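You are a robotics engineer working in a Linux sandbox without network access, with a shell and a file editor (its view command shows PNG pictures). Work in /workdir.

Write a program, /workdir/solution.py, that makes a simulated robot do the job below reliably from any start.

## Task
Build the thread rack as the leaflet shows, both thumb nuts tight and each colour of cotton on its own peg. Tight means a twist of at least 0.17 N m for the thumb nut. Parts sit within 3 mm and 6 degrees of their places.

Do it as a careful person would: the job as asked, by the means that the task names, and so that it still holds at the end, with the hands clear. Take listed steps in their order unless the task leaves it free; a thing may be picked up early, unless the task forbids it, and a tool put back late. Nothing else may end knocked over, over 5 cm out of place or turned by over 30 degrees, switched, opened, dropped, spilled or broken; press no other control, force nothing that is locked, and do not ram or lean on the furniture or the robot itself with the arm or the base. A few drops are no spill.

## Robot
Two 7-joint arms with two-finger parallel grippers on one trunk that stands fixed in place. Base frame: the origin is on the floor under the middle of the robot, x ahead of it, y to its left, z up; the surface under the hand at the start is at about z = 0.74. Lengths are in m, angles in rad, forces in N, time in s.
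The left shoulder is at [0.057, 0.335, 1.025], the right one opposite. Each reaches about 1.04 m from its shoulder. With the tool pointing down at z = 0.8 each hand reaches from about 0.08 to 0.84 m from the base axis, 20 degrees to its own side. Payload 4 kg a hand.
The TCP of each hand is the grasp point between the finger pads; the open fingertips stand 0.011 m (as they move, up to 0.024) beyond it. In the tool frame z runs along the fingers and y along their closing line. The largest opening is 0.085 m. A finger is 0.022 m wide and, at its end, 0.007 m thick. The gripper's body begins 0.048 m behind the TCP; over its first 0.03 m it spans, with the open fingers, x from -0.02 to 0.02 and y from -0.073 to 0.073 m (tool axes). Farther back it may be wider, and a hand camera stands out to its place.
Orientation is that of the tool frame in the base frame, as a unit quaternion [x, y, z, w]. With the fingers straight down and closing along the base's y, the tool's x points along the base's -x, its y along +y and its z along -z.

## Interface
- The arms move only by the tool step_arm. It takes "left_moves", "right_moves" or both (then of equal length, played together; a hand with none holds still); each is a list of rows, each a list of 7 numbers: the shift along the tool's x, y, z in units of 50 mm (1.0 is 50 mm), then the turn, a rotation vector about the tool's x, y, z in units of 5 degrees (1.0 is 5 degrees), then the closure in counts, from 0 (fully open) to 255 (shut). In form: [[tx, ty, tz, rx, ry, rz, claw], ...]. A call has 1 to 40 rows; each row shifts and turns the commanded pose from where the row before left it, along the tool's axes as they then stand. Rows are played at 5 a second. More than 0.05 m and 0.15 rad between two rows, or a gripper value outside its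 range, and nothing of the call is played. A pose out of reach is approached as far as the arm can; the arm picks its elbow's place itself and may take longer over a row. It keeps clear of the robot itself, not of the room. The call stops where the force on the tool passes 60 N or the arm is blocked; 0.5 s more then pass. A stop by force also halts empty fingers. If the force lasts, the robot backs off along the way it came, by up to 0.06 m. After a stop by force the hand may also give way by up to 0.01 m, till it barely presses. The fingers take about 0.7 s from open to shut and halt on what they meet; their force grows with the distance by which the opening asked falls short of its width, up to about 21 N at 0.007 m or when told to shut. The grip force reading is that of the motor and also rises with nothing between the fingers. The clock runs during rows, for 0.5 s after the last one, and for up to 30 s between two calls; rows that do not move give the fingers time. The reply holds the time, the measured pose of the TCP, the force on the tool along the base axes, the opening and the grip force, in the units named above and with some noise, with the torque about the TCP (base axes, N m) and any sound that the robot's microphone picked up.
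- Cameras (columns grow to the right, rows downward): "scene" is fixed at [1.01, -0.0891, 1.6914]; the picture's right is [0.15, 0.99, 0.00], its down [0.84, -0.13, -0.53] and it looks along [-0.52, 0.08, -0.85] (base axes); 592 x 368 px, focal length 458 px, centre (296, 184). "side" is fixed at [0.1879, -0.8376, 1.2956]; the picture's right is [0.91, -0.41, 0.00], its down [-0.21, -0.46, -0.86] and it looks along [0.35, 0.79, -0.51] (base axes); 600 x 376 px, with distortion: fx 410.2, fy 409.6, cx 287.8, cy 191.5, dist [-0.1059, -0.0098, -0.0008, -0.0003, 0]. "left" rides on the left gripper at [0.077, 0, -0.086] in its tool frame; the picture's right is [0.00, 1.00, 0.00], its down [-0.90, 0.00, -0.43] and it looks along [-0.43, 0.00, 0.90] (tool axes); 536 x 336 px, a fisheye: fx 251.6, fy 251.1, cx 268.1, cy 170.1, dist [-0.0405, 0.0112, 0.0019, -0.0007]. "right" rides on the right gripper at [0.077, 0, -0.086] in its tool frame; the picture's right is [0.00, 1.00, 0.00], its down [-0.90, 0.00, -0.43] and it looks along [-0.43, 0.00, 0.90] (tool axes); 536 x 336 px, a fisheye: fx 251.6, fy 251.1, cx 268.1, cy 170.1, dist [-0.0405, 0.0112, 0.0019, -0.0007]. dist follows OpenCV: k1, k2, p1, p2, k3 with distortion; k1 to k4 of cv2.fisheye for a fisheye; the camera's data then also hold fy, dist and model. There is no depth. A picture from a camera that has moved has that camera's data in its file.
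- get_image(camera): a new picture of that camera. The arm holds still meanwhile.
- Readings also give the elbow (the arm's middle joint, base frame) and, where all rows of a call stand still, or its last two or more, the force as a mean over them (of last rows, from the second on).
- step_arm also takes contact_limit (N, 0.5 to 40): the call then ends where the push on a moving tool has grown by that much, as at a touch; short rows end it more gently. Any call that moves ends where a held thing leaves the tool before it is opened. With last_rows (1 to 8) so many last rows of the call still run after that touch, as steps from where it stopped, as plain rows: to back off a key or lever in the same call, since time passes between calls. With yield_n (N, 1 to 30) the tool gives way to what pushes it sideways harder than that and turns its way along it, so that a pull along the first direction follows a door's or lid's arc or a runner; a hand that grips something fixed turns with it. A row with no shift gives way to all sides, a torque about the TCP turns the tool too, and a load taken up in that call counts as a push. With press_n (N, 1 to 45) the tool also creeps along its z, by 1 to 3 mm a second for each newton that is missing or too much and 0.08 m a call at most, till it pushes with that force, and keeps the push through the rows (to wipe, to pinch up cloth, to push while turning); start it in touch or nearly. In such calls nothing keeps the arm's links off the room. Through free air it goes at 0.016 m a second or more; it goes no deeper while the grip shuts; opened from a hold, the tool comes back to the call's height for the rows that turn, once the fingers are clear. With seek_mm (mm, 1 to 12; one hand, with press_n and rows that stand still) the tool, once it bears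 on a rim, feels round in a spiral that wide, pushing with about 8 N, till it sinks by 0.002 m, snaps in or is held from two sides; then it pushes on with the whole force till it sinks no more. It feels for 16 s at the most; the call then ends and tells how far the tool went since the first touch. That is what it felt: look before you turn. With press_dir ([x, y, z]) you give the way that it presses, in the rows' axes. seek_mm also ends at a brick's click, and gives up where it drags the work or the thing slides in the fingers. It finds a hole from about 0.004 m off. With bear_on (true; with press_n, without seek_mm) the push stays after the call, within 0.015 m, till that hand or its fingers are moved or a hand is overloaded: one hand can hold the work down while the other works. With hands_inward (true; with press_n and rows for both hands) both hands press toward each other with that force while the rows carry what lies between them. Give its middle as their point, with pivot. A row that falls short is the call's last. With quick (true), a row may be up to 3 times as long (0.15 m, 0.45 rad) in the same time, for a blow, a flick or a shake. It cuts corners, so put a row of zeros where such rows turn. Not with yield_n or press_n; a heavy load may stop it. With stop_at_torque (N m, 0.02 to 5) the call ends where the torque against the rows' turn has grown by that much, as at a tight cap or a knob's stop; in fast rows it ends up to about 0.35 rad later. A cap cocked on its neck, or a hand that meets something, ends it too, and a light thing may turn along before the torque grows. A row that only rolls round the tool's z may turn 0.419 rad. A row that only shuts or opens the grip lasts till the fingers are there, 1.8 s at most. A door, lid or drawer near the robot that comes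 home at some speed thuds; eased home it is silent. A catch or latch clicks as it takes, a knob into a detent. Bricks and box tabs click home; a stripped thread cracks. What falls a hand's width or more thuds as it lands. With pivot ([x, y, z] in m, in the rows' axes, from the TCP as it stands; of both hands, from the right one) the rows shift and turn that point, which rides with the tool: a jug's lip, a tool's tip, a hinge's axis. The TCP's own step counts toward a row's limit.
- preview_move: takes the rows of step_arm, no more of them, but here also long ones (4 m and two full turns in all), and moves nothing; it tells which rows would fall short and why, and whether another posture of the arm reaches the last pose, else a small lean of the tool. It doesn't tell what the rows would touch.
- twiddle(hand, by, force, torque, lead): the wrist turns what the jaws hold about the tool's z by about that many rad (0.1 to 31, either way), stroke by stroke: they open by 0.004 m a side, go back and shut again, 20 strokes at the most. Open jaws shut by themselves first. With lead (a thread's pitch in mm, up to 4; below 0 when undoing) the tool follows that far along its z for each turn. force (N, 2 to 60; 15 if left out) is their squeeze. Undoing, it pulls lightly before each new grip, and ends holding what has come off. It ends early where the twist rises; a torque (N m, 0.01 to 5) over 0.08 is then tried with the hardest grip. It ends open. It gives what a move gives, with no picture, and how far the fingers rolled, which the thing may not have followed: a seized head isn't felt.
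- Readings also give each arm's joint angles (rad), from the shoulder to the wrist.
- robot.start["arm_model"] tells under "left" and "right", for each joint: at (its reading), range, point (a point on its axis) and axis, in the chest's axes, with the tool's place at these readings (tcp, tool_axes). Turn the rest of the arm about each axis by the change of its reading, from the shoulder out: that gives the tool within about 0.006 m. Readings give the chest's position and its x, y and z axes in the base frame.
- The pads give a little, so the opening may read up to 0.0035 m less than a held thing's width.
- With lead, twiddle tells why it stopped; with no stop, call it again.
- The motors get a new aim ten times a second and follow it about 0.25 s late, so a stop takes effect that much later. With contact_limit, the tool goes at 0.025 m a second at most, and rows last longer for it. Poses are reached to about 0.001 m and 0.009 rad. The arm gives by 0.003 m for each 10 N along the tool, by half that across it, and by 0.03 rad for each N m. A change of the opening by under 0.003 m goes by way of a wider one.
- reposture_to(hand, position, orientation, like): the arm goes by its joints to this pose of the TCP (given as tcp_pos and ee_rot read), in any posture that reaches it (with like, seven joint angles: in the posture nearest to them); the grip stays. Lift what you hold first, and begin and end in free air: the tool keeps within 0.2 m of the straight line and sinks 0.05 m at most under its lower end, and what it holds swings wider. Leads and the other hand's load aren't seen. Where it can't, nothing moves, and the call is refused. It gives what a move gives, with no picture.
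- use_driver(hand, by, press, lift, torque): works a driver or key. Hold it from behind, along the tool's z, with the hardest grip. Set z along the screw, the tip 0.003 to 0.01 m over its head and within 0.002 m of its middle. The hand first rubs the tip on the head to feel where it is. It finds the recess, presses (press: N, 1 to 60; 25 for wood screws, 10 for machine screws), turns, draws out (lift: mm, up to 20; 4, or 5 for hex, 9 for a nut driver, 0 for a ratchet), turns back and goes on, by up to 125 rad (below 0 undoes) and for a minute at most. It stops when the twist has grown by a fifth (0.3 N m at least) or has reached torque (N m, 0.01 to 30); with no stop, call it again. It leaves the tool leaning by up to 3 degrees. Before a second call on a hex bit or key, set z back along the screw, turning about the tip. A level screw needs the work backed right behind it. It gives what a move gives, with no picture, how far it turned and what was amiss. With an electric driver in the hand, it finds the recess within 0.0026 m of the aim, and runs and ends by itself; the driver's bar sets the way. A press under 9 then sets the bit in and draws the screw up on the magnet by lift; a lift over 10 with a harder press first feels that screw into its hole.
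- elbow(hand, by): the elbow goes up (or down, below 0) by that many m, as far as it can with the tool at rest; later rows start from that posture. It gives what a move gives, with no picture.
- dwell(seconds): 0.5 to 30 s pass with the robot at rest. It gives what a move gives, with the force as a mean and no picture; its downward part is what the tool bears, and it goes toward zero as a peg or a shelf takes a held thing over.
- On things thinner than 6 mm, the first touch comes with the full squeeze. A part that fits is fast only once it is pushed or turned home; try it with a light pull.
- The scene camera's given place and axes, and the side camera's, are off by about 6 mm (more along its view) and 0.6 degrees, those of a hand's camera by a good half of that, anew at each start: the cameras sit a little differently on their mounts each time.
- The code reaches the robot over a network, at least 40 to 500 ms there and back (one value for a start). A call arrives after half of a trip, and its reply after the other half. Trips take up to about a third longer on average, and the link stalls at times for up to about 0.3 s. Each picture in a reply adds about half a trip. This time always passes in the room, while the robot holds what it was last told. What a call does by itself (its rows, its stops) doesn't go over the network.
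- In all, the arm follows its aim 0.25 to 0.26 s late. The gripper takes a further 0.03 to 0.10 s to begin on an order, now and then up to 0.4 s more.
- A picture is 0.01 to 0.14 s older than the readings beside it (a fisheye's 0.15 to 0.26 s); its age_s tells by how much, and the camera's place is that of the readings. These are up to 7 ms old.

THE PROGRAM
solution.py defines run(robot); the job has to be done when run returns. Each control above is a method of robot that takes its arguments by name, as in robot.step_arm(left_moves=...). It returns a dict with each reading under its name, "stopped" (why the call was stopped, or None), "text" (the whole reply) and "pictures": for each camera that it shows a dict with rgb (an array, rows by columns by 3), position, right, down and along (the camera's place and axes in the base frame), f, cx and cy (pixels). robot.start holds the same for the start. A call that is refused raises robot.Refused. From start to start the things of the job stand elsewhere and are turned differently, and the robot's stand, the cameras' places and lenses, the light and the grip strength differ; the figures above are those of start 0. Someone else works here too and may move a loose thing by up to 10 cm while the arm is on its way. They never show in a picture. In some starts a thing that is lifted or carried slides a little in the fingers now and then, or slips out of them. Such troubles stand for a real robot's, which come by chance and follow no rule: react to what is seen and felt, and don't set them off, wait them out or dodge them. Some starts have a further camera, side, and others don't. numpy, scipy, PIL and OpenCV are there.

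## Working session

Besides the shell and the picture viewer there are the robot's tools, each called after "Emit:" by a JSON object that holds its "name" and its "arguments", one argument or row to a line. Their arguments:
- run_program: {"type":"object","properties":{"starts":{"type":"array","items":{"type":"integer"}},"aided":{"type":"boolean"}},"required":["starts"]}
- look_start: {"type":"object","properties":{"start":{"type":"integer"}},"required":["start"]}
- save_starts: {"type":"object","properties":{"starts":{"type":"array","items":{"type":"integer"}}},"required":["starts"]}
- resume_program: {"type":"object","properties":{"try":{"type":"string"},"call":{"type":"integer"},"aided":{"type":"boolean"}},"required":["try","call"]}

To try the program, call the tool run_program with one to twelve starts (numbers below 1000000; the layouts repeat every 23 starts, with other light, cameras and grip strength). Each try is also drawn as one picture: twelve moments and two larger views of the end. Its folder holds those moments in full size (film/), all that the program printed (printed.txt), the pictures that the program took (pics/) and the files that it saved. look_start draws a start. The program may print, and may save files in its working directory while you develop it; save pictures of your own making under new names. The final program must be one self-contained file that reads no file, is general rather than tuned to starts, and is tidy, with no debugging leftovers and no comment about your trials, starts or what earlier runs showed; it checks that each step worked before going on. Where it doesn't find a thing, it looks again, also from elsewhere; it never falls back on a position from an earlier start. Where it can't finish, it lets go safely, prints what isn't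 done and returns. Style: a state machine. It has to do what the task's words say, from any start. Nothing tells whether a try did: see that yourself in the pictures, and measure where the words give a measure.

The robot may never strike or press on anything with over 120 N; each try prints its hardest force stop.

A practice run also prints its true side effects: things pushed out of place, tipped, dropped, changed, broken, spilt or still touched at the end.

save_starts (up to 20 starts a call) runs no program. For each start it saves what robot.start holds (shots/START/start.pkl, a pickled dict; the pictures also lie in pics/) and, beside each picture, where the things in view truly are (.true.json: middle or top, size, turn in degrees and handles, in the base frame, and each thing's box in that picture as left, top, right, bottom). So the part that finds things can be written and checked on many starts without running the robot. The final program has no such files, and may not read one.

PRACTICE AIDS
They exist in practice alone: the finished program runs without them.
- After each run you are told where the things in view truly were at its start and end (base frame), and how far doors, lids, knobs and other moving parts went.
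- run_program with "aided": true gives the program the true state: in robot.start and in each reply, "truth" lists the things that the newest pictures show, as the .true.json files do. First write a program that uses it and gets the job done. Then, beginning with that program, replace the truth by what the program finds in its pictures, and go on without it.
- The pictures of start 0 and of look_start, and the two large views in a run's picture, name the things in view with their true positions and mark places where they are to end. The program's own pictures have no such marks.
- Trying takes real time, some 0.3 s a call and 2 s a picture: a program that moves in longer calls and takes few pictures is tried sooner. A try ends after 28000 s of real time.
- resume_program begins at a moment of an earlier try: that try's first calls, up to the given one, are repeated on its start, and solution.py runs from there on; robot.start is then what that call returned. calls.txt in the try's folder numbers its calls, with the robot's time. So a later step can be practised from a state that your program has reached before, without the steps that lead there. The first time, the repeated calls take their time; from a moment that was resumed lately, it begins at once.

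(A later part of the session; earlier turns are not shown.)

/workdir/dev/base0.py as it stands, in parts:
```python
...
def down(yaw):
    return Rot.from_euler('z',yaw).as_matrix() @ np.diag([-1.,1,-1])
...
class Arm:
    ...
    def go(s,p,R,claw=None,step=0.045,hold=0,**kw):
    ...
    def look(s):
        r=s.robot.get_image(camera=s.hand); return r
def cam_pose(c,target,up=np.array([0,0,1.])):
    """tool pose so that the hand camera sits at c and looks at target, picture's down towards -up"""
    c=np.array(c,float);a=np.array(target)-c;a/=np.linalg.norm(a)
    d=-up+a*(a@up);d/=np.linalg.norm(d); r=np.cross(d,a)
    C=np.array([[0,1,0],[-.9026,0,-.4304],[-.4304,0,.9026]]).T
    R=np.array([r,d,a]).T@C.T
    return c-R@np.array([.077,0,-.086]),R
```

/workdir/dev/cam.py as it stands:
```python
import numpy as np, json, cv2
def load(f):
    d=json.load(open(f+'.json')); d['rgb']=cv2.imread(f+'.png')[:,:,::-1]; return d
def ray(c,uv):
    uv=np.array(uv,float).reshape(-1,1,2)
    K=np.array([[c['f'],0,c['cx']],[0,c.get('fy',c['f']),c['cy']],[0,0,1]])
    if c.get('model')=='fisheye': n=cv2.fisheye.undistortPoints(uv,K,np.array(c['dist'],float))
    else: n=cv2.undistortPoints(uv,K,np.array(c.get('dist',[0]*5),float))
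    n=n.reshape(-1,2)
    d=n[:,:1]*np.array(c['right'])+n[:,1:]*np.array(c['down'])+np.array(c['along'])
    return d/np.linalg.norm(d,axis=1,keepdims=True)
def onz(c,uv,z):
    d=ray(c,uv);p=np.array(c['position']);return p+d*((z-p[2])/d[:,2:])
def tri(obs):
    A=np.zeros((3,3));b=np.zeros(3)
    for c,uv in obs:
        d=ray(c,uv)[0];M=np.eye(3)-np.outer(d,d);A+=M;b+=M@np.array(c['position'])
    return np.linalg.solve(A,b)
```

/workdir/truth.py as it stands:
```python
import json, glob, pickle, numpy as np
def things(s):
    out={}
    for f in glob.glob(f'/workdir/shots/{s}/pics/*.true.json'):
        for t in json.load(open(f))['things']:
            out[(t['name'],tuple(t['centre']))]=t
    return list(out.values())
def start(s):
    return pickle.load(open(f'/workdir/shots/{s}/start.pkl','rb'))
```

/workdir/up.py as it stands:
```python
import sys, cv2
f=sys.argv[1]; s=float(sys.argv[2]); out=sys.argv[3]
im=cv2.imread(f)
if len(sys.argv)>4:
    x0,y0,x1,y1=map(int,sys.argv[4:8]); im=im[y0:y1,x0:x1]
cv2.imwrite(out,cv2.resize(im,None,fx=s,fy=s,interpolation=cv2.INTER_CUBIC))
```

Emit:
{"name": "run_program", "arguments": {
  "starts": [0],
  "aided": true
}}

```text
start 0: the program ran to its end; ended at 30 s after 19 calls; force stops 0; side effects: none; picture: runs/005_start0/film.png
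truly, at the start (base frame, m): rack base middle [0.608, -0.041, 0.753], turned 2.0 degrees; red cotton reel middle [0.36, 0.251, 0.76], turned 168.0 degrees; orange cotton reel middle [0.368, 0.342, 0.76], turned -61.0 degrees; yellow cotton reel middle [0.396, 0.031, 0.76], turned 21.0 degrees; pink cotton reel middle [0.726, 0.242, 0.76], turned 141.0 degrees; green cotton reel middle [0.455, 0.033, 0.76], turned -75.0 degrees; teal cotton reel middle [0.466, 0.216, 0.776], turned -62.0 degrees; blue cotton reel middle [0.55, 0.256, 0.776], turned -29.0 degrees; purple cotton reel middle [0.371, -0.044, 0.76], turned -147.0 degrees; white cotton reel middle [0.541, 0.114, 0.76], turned 15.0 degrees; grey cotton reel middle [0.405, 0.391, 0.76], turned 1.0 degrees; brown cotton reel middle [0.734, 0.336, 0.753], turned 84.0 degrees; black cotton reel middle [0.57, 0.403, 0.76], turned 166.0 degrees; dark tie bar middle [0.6, 0.255, 0.761], turned -90.0 degrees; stepped side middle [0.612, -0.353, 0.836], turned 167.0 degrees; stepped side middle [0.667, -0.365, 0.836], turned 167.0 degrees
truly, at the end (base frame, m): rack base middle [0.608, -0.041, 0.753], turned 2.0 degrees; red cotton reel middle [0.36, 0.251, 0.76], turned 168.0 degrees; orange cotton reel middle [0.368, 0.342, 0.76], turned -61.0 degrees; yellow cotton reel middle [0.396, 0.031, 0.76], turned 21.0 degrees; pink cotton reel middle [0.726, 0.242, 0.76], turned 141.0 degrees; green cotton reel middle [0.455, 0.033, 0.76], turned -75.0 degrees; teal cotton reel middle [0.466, 0.216, 0.776], turned -62.0 degrees; blue cotton reel middle [0.55, 0.256, 0.776], turned -29.0 degrees; purple cotton reel middle [0.371, -0.044, 0.76], turned -147.0 degrees; white cotton reel middle [0.541, 0.114,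 0.76], turned 15.0 degrees; grey cotton reel middle [0.405, 0.391, 0.76], turned 1.0 degrees; brown cotton reel middle [0.734, 0.336, 0.753], turned 84.0 degrees; black cotton reel middle [0.57, 0.403, 0.76], turned 166.0 degrees; dark tie bar middle [0.6, 0.255, 0.761], turned -90.0 degrees; stepped side middle [0.612, -0.353, 0.836], turned 167.0 degrees; stepped side middle [0.667, -0.365, 0.836], turned 167.0 degrees
7, -0.9, -0.1] op 0.0854
img 1.7600364685058594 ['stopped', 'text', 'taken', 'truth', 'pictures']
right go [0.8815 0.056  1.0156] err [-55.1 -42.8  -0.3] [ 0.16 -0.37  0.1 ] None real 1.31 t 8.4 [] F [0.3, -1.0, 0.5] op 0.0854
img 1.2294983863830566 ['stopped', 'text', 'taken', 'truth', 'pictures']
right go [ 0.8671 -0.0631  1.0156] err [-0.5  1.4 -3.7] [ 0.17 -0.23  0.11] None real 0.85 t 10.6 [] F [0.5, 0.0, 1.0] op 0.0854
img 1.116729974746704 ['stopped', 'text', 'taken', 'truth', 'pictures']
right go [ 0.8527 -0.1823  1.0156] err [ 2.2  3.1 -2.5] [ 0.04 -0.   -0.18] None real 1.49 t 13.9 [] F [-0.2, -0.1, 0.1] op 0.0854
img 1.4712920188903809 ['stopped', 'text', 'taken', 'truth', 'pictures']
right go [ 0.808  -0.1769  0.9377] err [-0.1 -0.6  0.5] [ 0.01 -0.36 -0.18] None real 0.81 t 16.0 [] F [-0.5, -0.9, 0.4] op 0.0854
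img 1.211909532546997 ['stopped', 'text', 'taken', 'truth', 'pictures']
right go [ 0.8224 -0.0577  0.9377] err [-1.6 -1.5  2.1] [-0.18  0.52  0.22] None real 1.25 t 19.0 [] F [0.2, -0.4, -0.5] op 0.0854
img 1.3483731746673584 ['stopped', 'text', 'taken', 'truth', 'pictures']
right go [0.8368 0.0614 0.9377] err [ -3.  -20.   -2.4] [-0.08 -0.21  0.15] None real 1.58 t 22.6 [] F [0.4, 0.1, -0.2] op 0.0854
img 1.6697335243225098 ['stopped', 'text', 'taken', 'truth', 'pictures']
right go [0.7947 0.0464 0.8684] err [-2.2  1.5  3. ] [ 0.16 -0.37  0.1 ] None real 1.18 t 25.2 [] F [0.4, -0.4, 2.0] op 0.0854
img 1.2806684970855713 ['stopped', 'text', 'taken', 'truth', 'pictures']
right go [ 0.7707 -0.1522  0.8684] err [ 2.1 -1.1 -4.5] [ 0.13  0.25 -0.04] None real 1.38 t 28.6 [] F [-0.5, -0.9, -0.4] op 0.0854
img 1.5552191734313965 ['stopped', 'text', 'taken', 'truth', 'pictures']
taken
time_s: 28.6
left_tcp_pos: [0.4277, 0.4046, 1.0927]
left_ee_rot: [0.0, 1.0, 0.0, 0.001]
left_force: [-0.9, 0.1, 0.0]
left_torque: [-0.01, -0.01, -0.01]
left_opening: 0.0849
left_grip_force: 0.1
left_joint angles: [-1.108, 0.394, -1.312, 1.518, 0.382, 1.518, 2.937]
left_elbow: [0.1205, 0.4743, 1.4163]
right_tcp_pos: [0.7728, -0.1533, 0.8639]
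right_ee_rot: [0.058, 0.954, -0.017, 0.294]
right_force: [-0.5, -0.9, -0.4]
right_torque: [-0.02, -0.01, 0.02]
right_opening: 0.0854
right_grip_force: 0.1
right_joint angles: [0.239, 0.871, -0.208, 1.321, 0.841, 0.555, 2.049]
right_elbow: [0.3731, -0.2577, 1.299]
right joints allow a turn about the tool's z of: [6.283, -1.222]
chest position: [0.0001, -0.0, 1.025]
chest axes: [[1.0, 0.0, 0.0], [0.0, 1.0, 0.0], [0.0, 0.0, 1.0]]
```

```bash
cd /workdir && ls runs/005_start0/pics; python3 - <<'E'
import cv2,glob,numpy as np,sys
sys.path.insert(0,'dev')
from cam import *
fs=sorted(glob.glob('runs/005_start0/pics/0*_right.png'))[1:]
ims=[cv2.rotate(cv2.imread(f),cv2.ROTATE_180) for f in fs]
g=np.vstack([np.hstack(ims[i:i+3]) for i in range(0,9,3)])
cv2.imwrite('v/a.png',g)
E
```

```text
000_left.json
000_left.png
000_right.json
000_right.png
000_scene.json
000_scene.png
000_side.json
000_side.png
004_right.json
004_right.png
006_right.json
006_right.png
009_right.json
009_right.png
011_right.json
011_right.png
014_right.json
014_right.png
016_right.json
016_right.png
019_right.json
019_right.png
021_right.json
021_right.png
024_right.json
024_right.png
```

View /workdir/v/a.png

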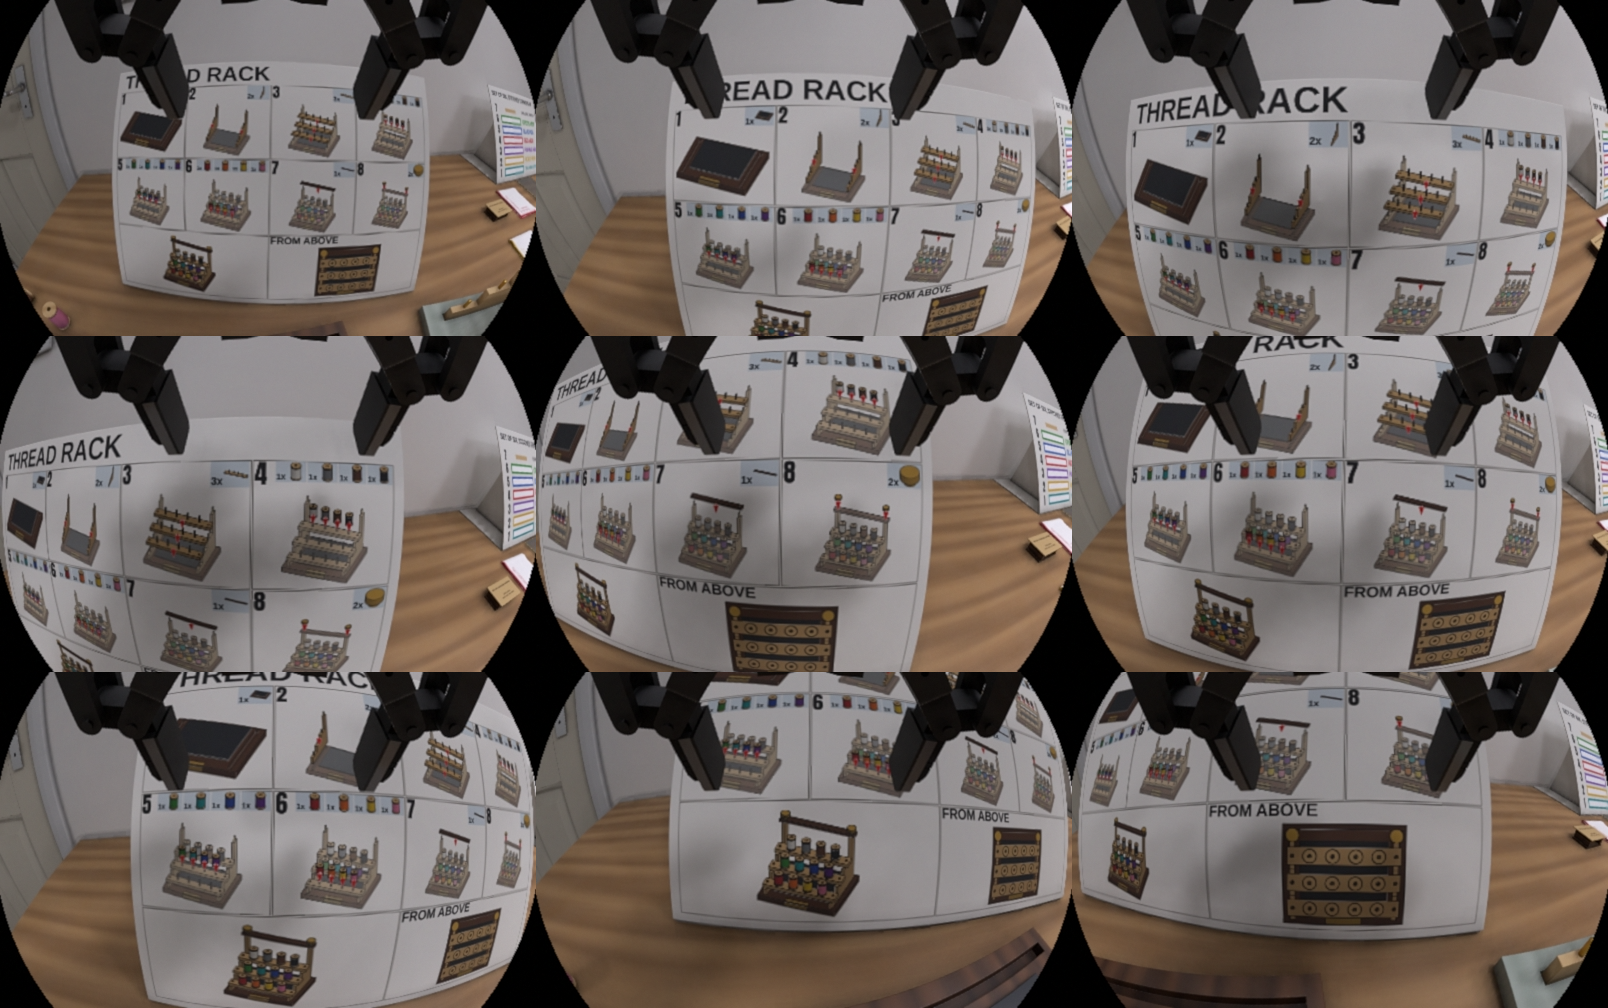

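View /workdir/runs/005_start0/film.png

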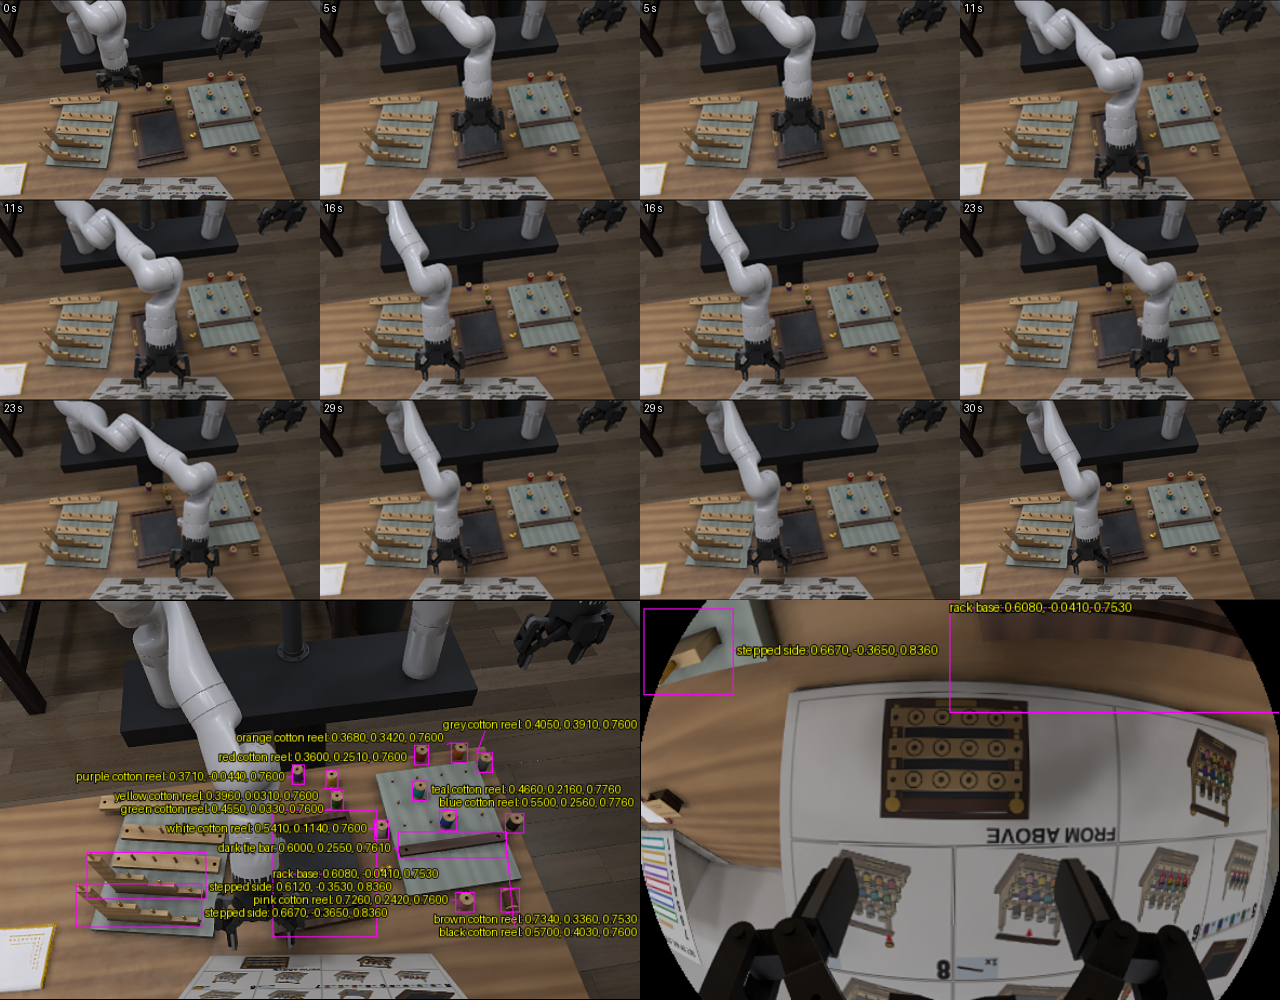

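```bash
cd /workdir && python3 - <<'E'
import cv2,numpy as np
g=cv2.imread('v/a.png')
def c(x0,y0,x1,y1,s): return cv2.resize(g[y0:y1,x0:x1],None,fx=s,fy=s,interpolation=cv2.INTER_CUBIC)
a=c(120,455,400,595,5); b=c(135,785,415,915,5); 
d=np.hstack([c(740,800,880,925,5),c(1275,810,1415,935,5)])
o=np.vstack([a,b,d]).astype(float)
cv2.imwrite('v/b.png',np.clip(o*1.6,0,255).astype(np.uint8))
E
```

```text
(no output)
```

View /workdir/v/b.png

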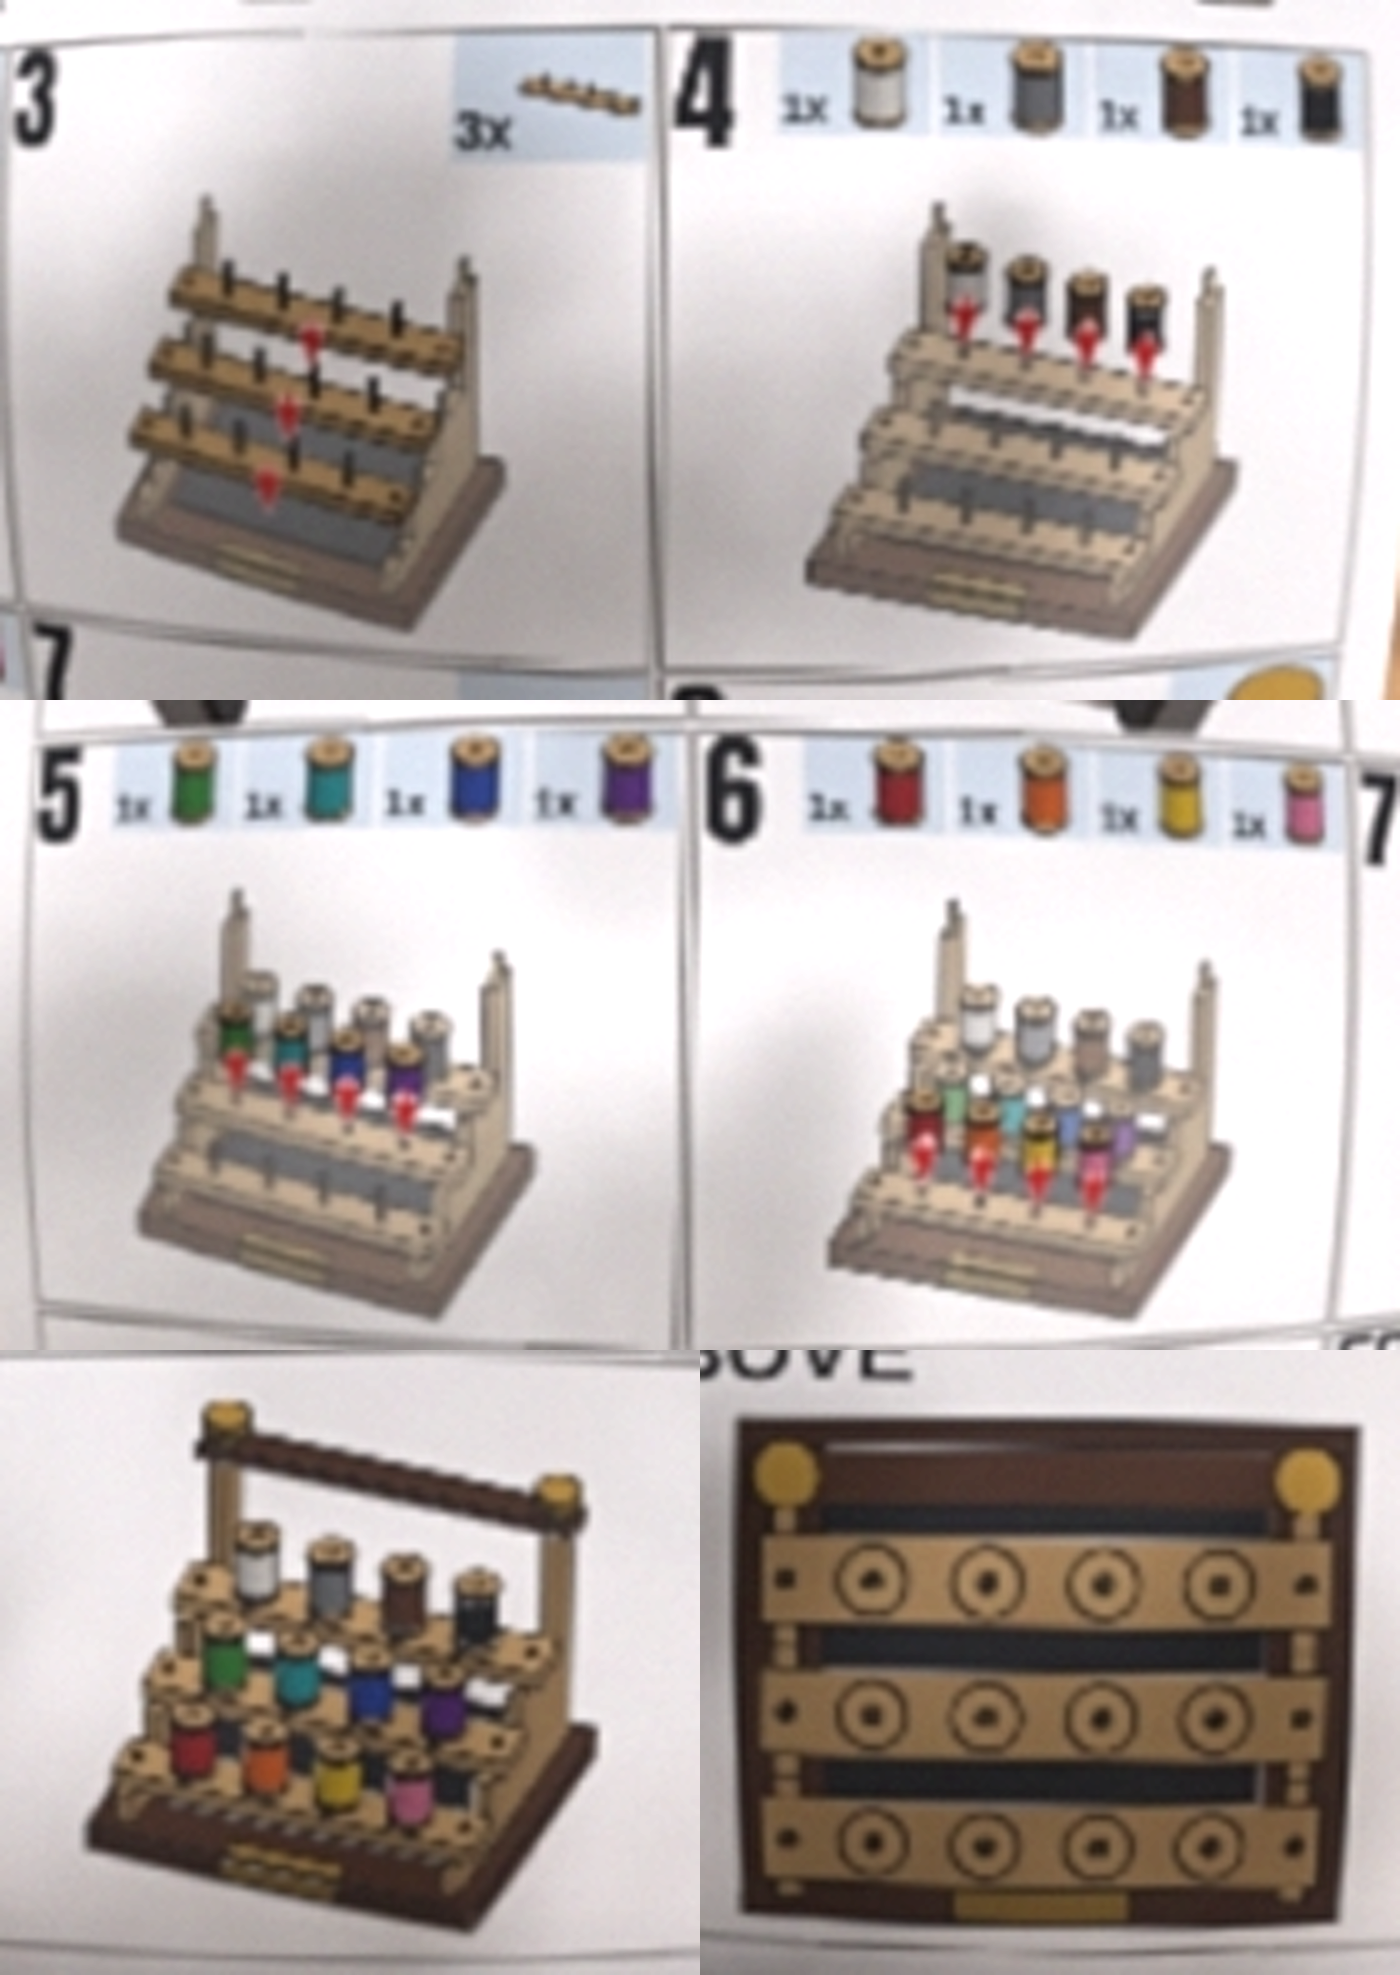

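```bash
cd /workdir
pip list 2>/dev/null | head -40; which gcc g++ cc clang tcc
(cat dev/base0.py; cat <<'E'
def run(robot):
    R=Arm(robot,'right'); L=Arm(robot,'left')
    def st(rows,**kw):
        R.r=robot.step_arm(right_moves=rows,**kw); print(len(rows),R.r['time_s'],R.r['right_tcp_pos'],R.r['right_ee_rot'],R.r['right_force'],R.r['right_opening'],R.r['stopped'])
    Z=[0,0,0,0,0,0,0]
    st([Z]); st([Z])
    st([[-0.9,0,0,0,0,0,0]]*2); st([Z]); st([Z]); st([Z]*5)
    st([[0.9,0,0,0,0,0,0]]*2+[Z]*2); st([Z]); st([Z])
    for i in range(4): st([[0,0.01,0,0,0,0,0]])
    for i in range(4): st([[0,0,0.01,0,0,0,0]])
    for i in range(4): st([[0.01,0,0,0,0,0,0]])
    for i in range(3): st([[0,0,0,0,0,0.04,0]])
    for c in (50,100,150,200,230,255,0): st([[0,0,0,0,0,0,c]])
    print(robot.preview_move(right_moves=[[-8,0,0,0,0,0,0],[0,0,0,0,0,20,0],[0,0,0,0,0,-50,0]]))
    print(robot.preview_move(right_moves=[[-1,0,0,0,0,0,0]]))
    def view(A,c,t,up):
        p,Rm=cam_pose(c,t,up=np.array(up,float)); A.go(p,Rm,hold=3); r=A.look(); print([t['name'] for t in r['truth']])
    for p,y in [((0.50,-0.33,0.93),0),((0.50,-0.25,0.86),0.5),((0.47,-0.38,0.86),-0.5)]:
        R.go(p,down(y),hold=3); R.look()
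    view(R,(0.46,-0.32,0.95),(0.612,-0.353,0.83),(-1,0,0))
    view(R,(0.46,-0.22,0.95),(0.612,-0.353,0.83),(-1,0,0))
    R.go((0.55,-0.3,1.02),down(0),hold=3);R.look()
    R.go((0.66,-0.33,0.98),down(0),hold=3);R.look()
    R.go((0.66,-0.30,0.98),down(1.4),hold=3);R.look()
    R.go((0.62,-0.04,0.93),down(0),hold=3);R.look()
    R.go((0.55,-0.04,0.85),down(0),hold=3);R.look()
    R.go((0.70,-0.04,0.85),down(0),hold=3);R.look()
    R.go((0.55,-0.04,0.9),down(1.5),hold=3);R.look()
    R.go((0.45,-0.3,1.0),down(0),hold=3)
    for p,y in [((0.55,0.25,0.92),0),((0.55,0.25,0.92),1.5),((0.62,0.11,0.82),0),((0.62,0.25,0.84),0),((0.734,0.336,0.83),0)]:
        L.go(p,down(y),hold=3); L.look()
    view(L,(0.52,0.13,0.87),(0.62,0.11,0.75),(-1,0,0))
    view(L,(0.49,0.06,0.85),(0.62,0.11,0.75),(-1,0,0))
    L.go((0.55,0.25,0.95),down(0),hold=3)
    for y in (0,-1,-2,1,2):
        L.go((0.50,0.25,0.90),down(y),hold=3); L.look()
    print(L.r['text'])
E
) > solution.py
```

```text
which: no gcc in (/usr/local/sbin:/usr/local/bin:/usr/sbin:/usr/bin:/sbin:/bin)
which: no g++ in (/usr/local/sbin:/usr/local/bin:/usr/sbin:/usr/bin:/sbin:/bin)
which: no cc in (/usr/local/sbin:/usr/local/bin:/usr/sbin:/usr/bin:/sbin:/bin)
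which: no clang in (/usr/local/sbin:/usr/local/bin:/usr/sbin:/usr/bin:/sbin:/bin)
which: no tcc in (/usr/local/sbin:/usr/local/bin:/usr/sbin:/usr/bin:/sbin:/bin)
```

Emit:
{"name": "run_program", "arguments": {
  "starts": [0],
  "aided": true
}}

```text
start 0: the program ran to its end; ended at 130 s after 83 calls; force stops 0; side effects: none; picture: runs/006_start0/film.png
truly, at the start (base frame, m): rack base middle [0.608, -0.041, 0.753], turned 2.0 degrees; red cotton reel middle [0.36, 0.251, 0.76], turned 168.0 degrees; orange cotton reel middle [0.368, 0.342, 0.76], turned -61.0 degrees; yellow cotton reel middle [0.396, 0.031, 0.76], turned 21.0 degrees; pink cotton reel middle [0.726, 0.242, 0.76], turned 141.0 degrees; green cotton reel middle [0.455, 0.033, 0.76], turned -75.0 degrees; teal cotton reel middle [0.466, 0.216, 0.776], turned -62.0 degrees; blue cotton reel middle [0.55, 0.256, 0.776], turned -29.0 degrees; purple cotton reel middle [0.371, -0.044, 0.76], turned -147.0 degrees; white cotton reel middle [0.541, 0.114, 0.76], turned 15.0 degrees; grey cotton reel middle [0.405, 0.391, 0.76], turned 1.0 degrees; brown cotton reel middle [0.734, 0.336, 0.753], turned 84.0 degrees; black cotton reel middle [0.57, 0.403, 0.76], turned 166.0 degrees; dark tie bar middle [0.6, 0.255, 0.761], turned -90.0 degrees; stepped side middle [0.612, -0.353, 0.836], turned 167.0 degrees; stepped side middle [0.667, -0.365, 0.836], turned 167.0 degrees
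truly, at the end (base frame, m): rack base middle [0.608, -0.041, 0.753], turned 2.0 degrees; red cotton reel middle [0.36, 0.251, 0.76], turned 168.0 degrees; orange cotton reel middle [0.368, 0.342, 0.76], turned -61.0 degrees; yellow cotton reel middle [0.396, 0.031, 0.76], turned 21.0 degrees; pink cotton reel middle [0.726, 0.242, 0.76], turned 141.0 degrees; green cotton reel middle [0.455, 0.033, 0.76], turned -75.0 degrees; teal cotton reel middle [0.466, 0.216, 0.776], turned -62.0 degrees; blue cotton reel middle [0.55, 0.256, 0.776], turned -29.0 degrees; purple cotton reel middle [0.371, -0.044, 0.76], turned -147.0 degrees; white cotton reel middle [0.541, 0.114, 0.76], turned 15.0 degrees; grey cotton reel middle [0.405, 0.391, 0.76], turned 1.0 degrees; brown cotton reel middle [0.734, 0.336, 0.753], turned 84.0 degrees; black cotton reel middle [0.57, 0.403, 0.76], turned 166.0 degrees; dark tie bar middle [0.6, 0.255, 0.761], turned -90.0 degrees; stepped side middle [0.612, -0.353, 0.836], turned 167.0 degrees; stepped side middle [0.667, -0.365, 0.836], turned 167.0 degrees
None real 1.29 t 100.8 [] F [-0.1, 0.8, 0.0] op 0.0849
left go [0.6154 0.1193 0.8059] err [1.6 2.  2.8] [-0.02 -0.02  0.  ] None real 1.7 t 104.3 [] F [0.2, 0.0, 0.3] op 0.0849
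['rack base', 'red cotton reel', 'orange cotton reel', 'yellow cotton reel', 'pink cotton reel', 'green cotton reel', 'teal cotton reel', 'blue cotton reel', 'purple cotton reel', 'white cotton reel', 'grey cotton reel', 'brown cotton reel', 'black cotton reel', 'dark tie bar', 'stepped side', 'stepped side']
left go [0.5952 0.0813 0.8074] err [ 0.8 -1.6 -2.4] [ 0.01 -0.26 -0.01] None real 2.31 t 107.5 [] F [1.0, 0.0, 0.5] op 0.0849
['rack base', 'red cotton reel', 'orange cotton reel', 'yellow cotton reel', 'pink cotton reel', 'green cotton reel', 'teal cotton reel', 'blue cotton reel', 'purple cotton reel', 'white cotton reel', 'grey cotton reel', 'brown cotton reel', 'black cotton reel', 'dark tie bar', 'stepped side', 'stepped side']
left go [0.55 0.25 0.95] err [-1.7 -0.4  2.3] [-0.23 -0.11 -0.23] None real 1.54 t 111.0 [] F [-0.3, 0.5, 0.2] op 0.0849
left go [0.5  0.25 0.9 ] err [-0.3  1.3  0.1] [-0.11  0.11  0.34] None real 1.07 t 113.0 [] F [-0.5, 0.0, 0.7] op 0.0849
left go [0.5  0.25 0.9 ] err [ 2.5 -0.1 -1.9] [ 0.26 -0.01  0.07] None real 1.71 t 116.8 [] F [1.2, -1.1, -0.3] op 0.0849
left go [0.5  0.25 0.9 ] err [-0.5 -1.1 -1.7] [ 0.09 -0.36 42.98] None real 1.07 t 119.3 [] F [-0.3, 0.4, -0.7] op 0.0849
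left go [0.5  0.25 0.9 ] err [2.  0.5 0.4] [-0.02  0.51 -0.17] None real 2.58 t 125.0 [] F [0.2, 0.7, 0.4] op 0.0849
left go [0.5  0.25 0.9 ] err [-0.8  0.4 -0.1] [ 0.23 -0.28  0.16] None real 1.68 t 128.8 [] F [0.2, -0.1, -0.4] op 0.0849
time_s: 128.8
left_tcp_pos: [0.4992, 0.2504, 0.8999]
left_ee_rot: [0.842, -0.539, 0.001, -0.003]
left_force: [0.2, -0.1, -0.4]
left_mean force: [0.11, -0.13, -0.17]
left_torque: [0.03, -0.02, 0.03]
left_opening: 0.0849
left_grip_force: 0.0
left_joint angles: [-0.548, 0.958, -1.4, 1.709, 0.977, 1.354, 0.099]
left_elbow: [0.3435, 0.518, 1.2704]
right_tcp_pos: [0.4508, -0.3036, 1.0016]
right_ee_rot: [-0.004, 1.0, 0.0, -0.002]
right_force: [-0.5, 0.0, -0.1]
right_mean force: [-0.07, 0.19, -0.09]
right_torque: [0.01, 0.0, 0.04]
right_opening: 0.0853
right_grip_force: 0.0
right_joint angles: [-0.745, 1.005, -1.845, 1.695, 0.963, 1.733, 2.068]
right_elbow: [0.3101, -0.5769, 1.2586]
left joints allow a turn about the tool's z of: [3.142, -5.061]
chest position: [0.0001, -0.0, 1.025]
chest axes: [[1.0, 0.0, 0.0], [0.0, 1.0, 0.0], [0.0, 0.0, 1.0]]
```

```bash
cd /workdir && cat > mont.py <<'E'
import sys,cv2,glob,numpy as np
# mont.py out cols scale files...
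out=sys.argv[1];cols=int(sys.argv[2]);s=float(sys.argv[3]);fs=sys.argv[4:]
ims=[]
for f in fs:
    im=cv2.imread(f); im=cv2.resize(im,(int(536*s),int(336*s)),interpolation=cv2.INTER_CUBIC if s>1 else cv2.INTER_AREA)
    cv2.putText(im,f.split('/')[-1][:-4],(3,14),0,0.5,(0,255,255),1); ims.append(im)
while len(ims)%cols: ims.append(np.zeros_like(ims[0]))
cv2.imwrite(out,np.vstack([np.hstack(ims[i:i+cols]) for i in range(0,len(ims),cols)]))
E
ls runs/006_start0/pics/*.png | tr '\n' ' ' | sed 's/runs.006_start0.pics.//g'; python3 mont.py v/a.png 3 1.1 $(ls runs/006_start0/pics/0[1-9]*_right.png) ; python3 mont.py v/b.png 3 1.1 $(ls runs/006_start0/pics/*_left.png | tail -n +2 | head -9)
```

```text
000_left.png 000_right.png 000_scene.png 000_side.png 042_right.png 045_right.png 047_right.png 050_right.png 052_right.png 055_right.png 057_right.png 060_right.png 062_right.png 065_right.png 067_right.png 070_right.png 074_left.png 076_left.png 079_left.png 081_left.png 084_left.png 086_left.png 089_left.png 092_left.png 095_left.png 097_left.png 100_left.png 103_left.png 
```

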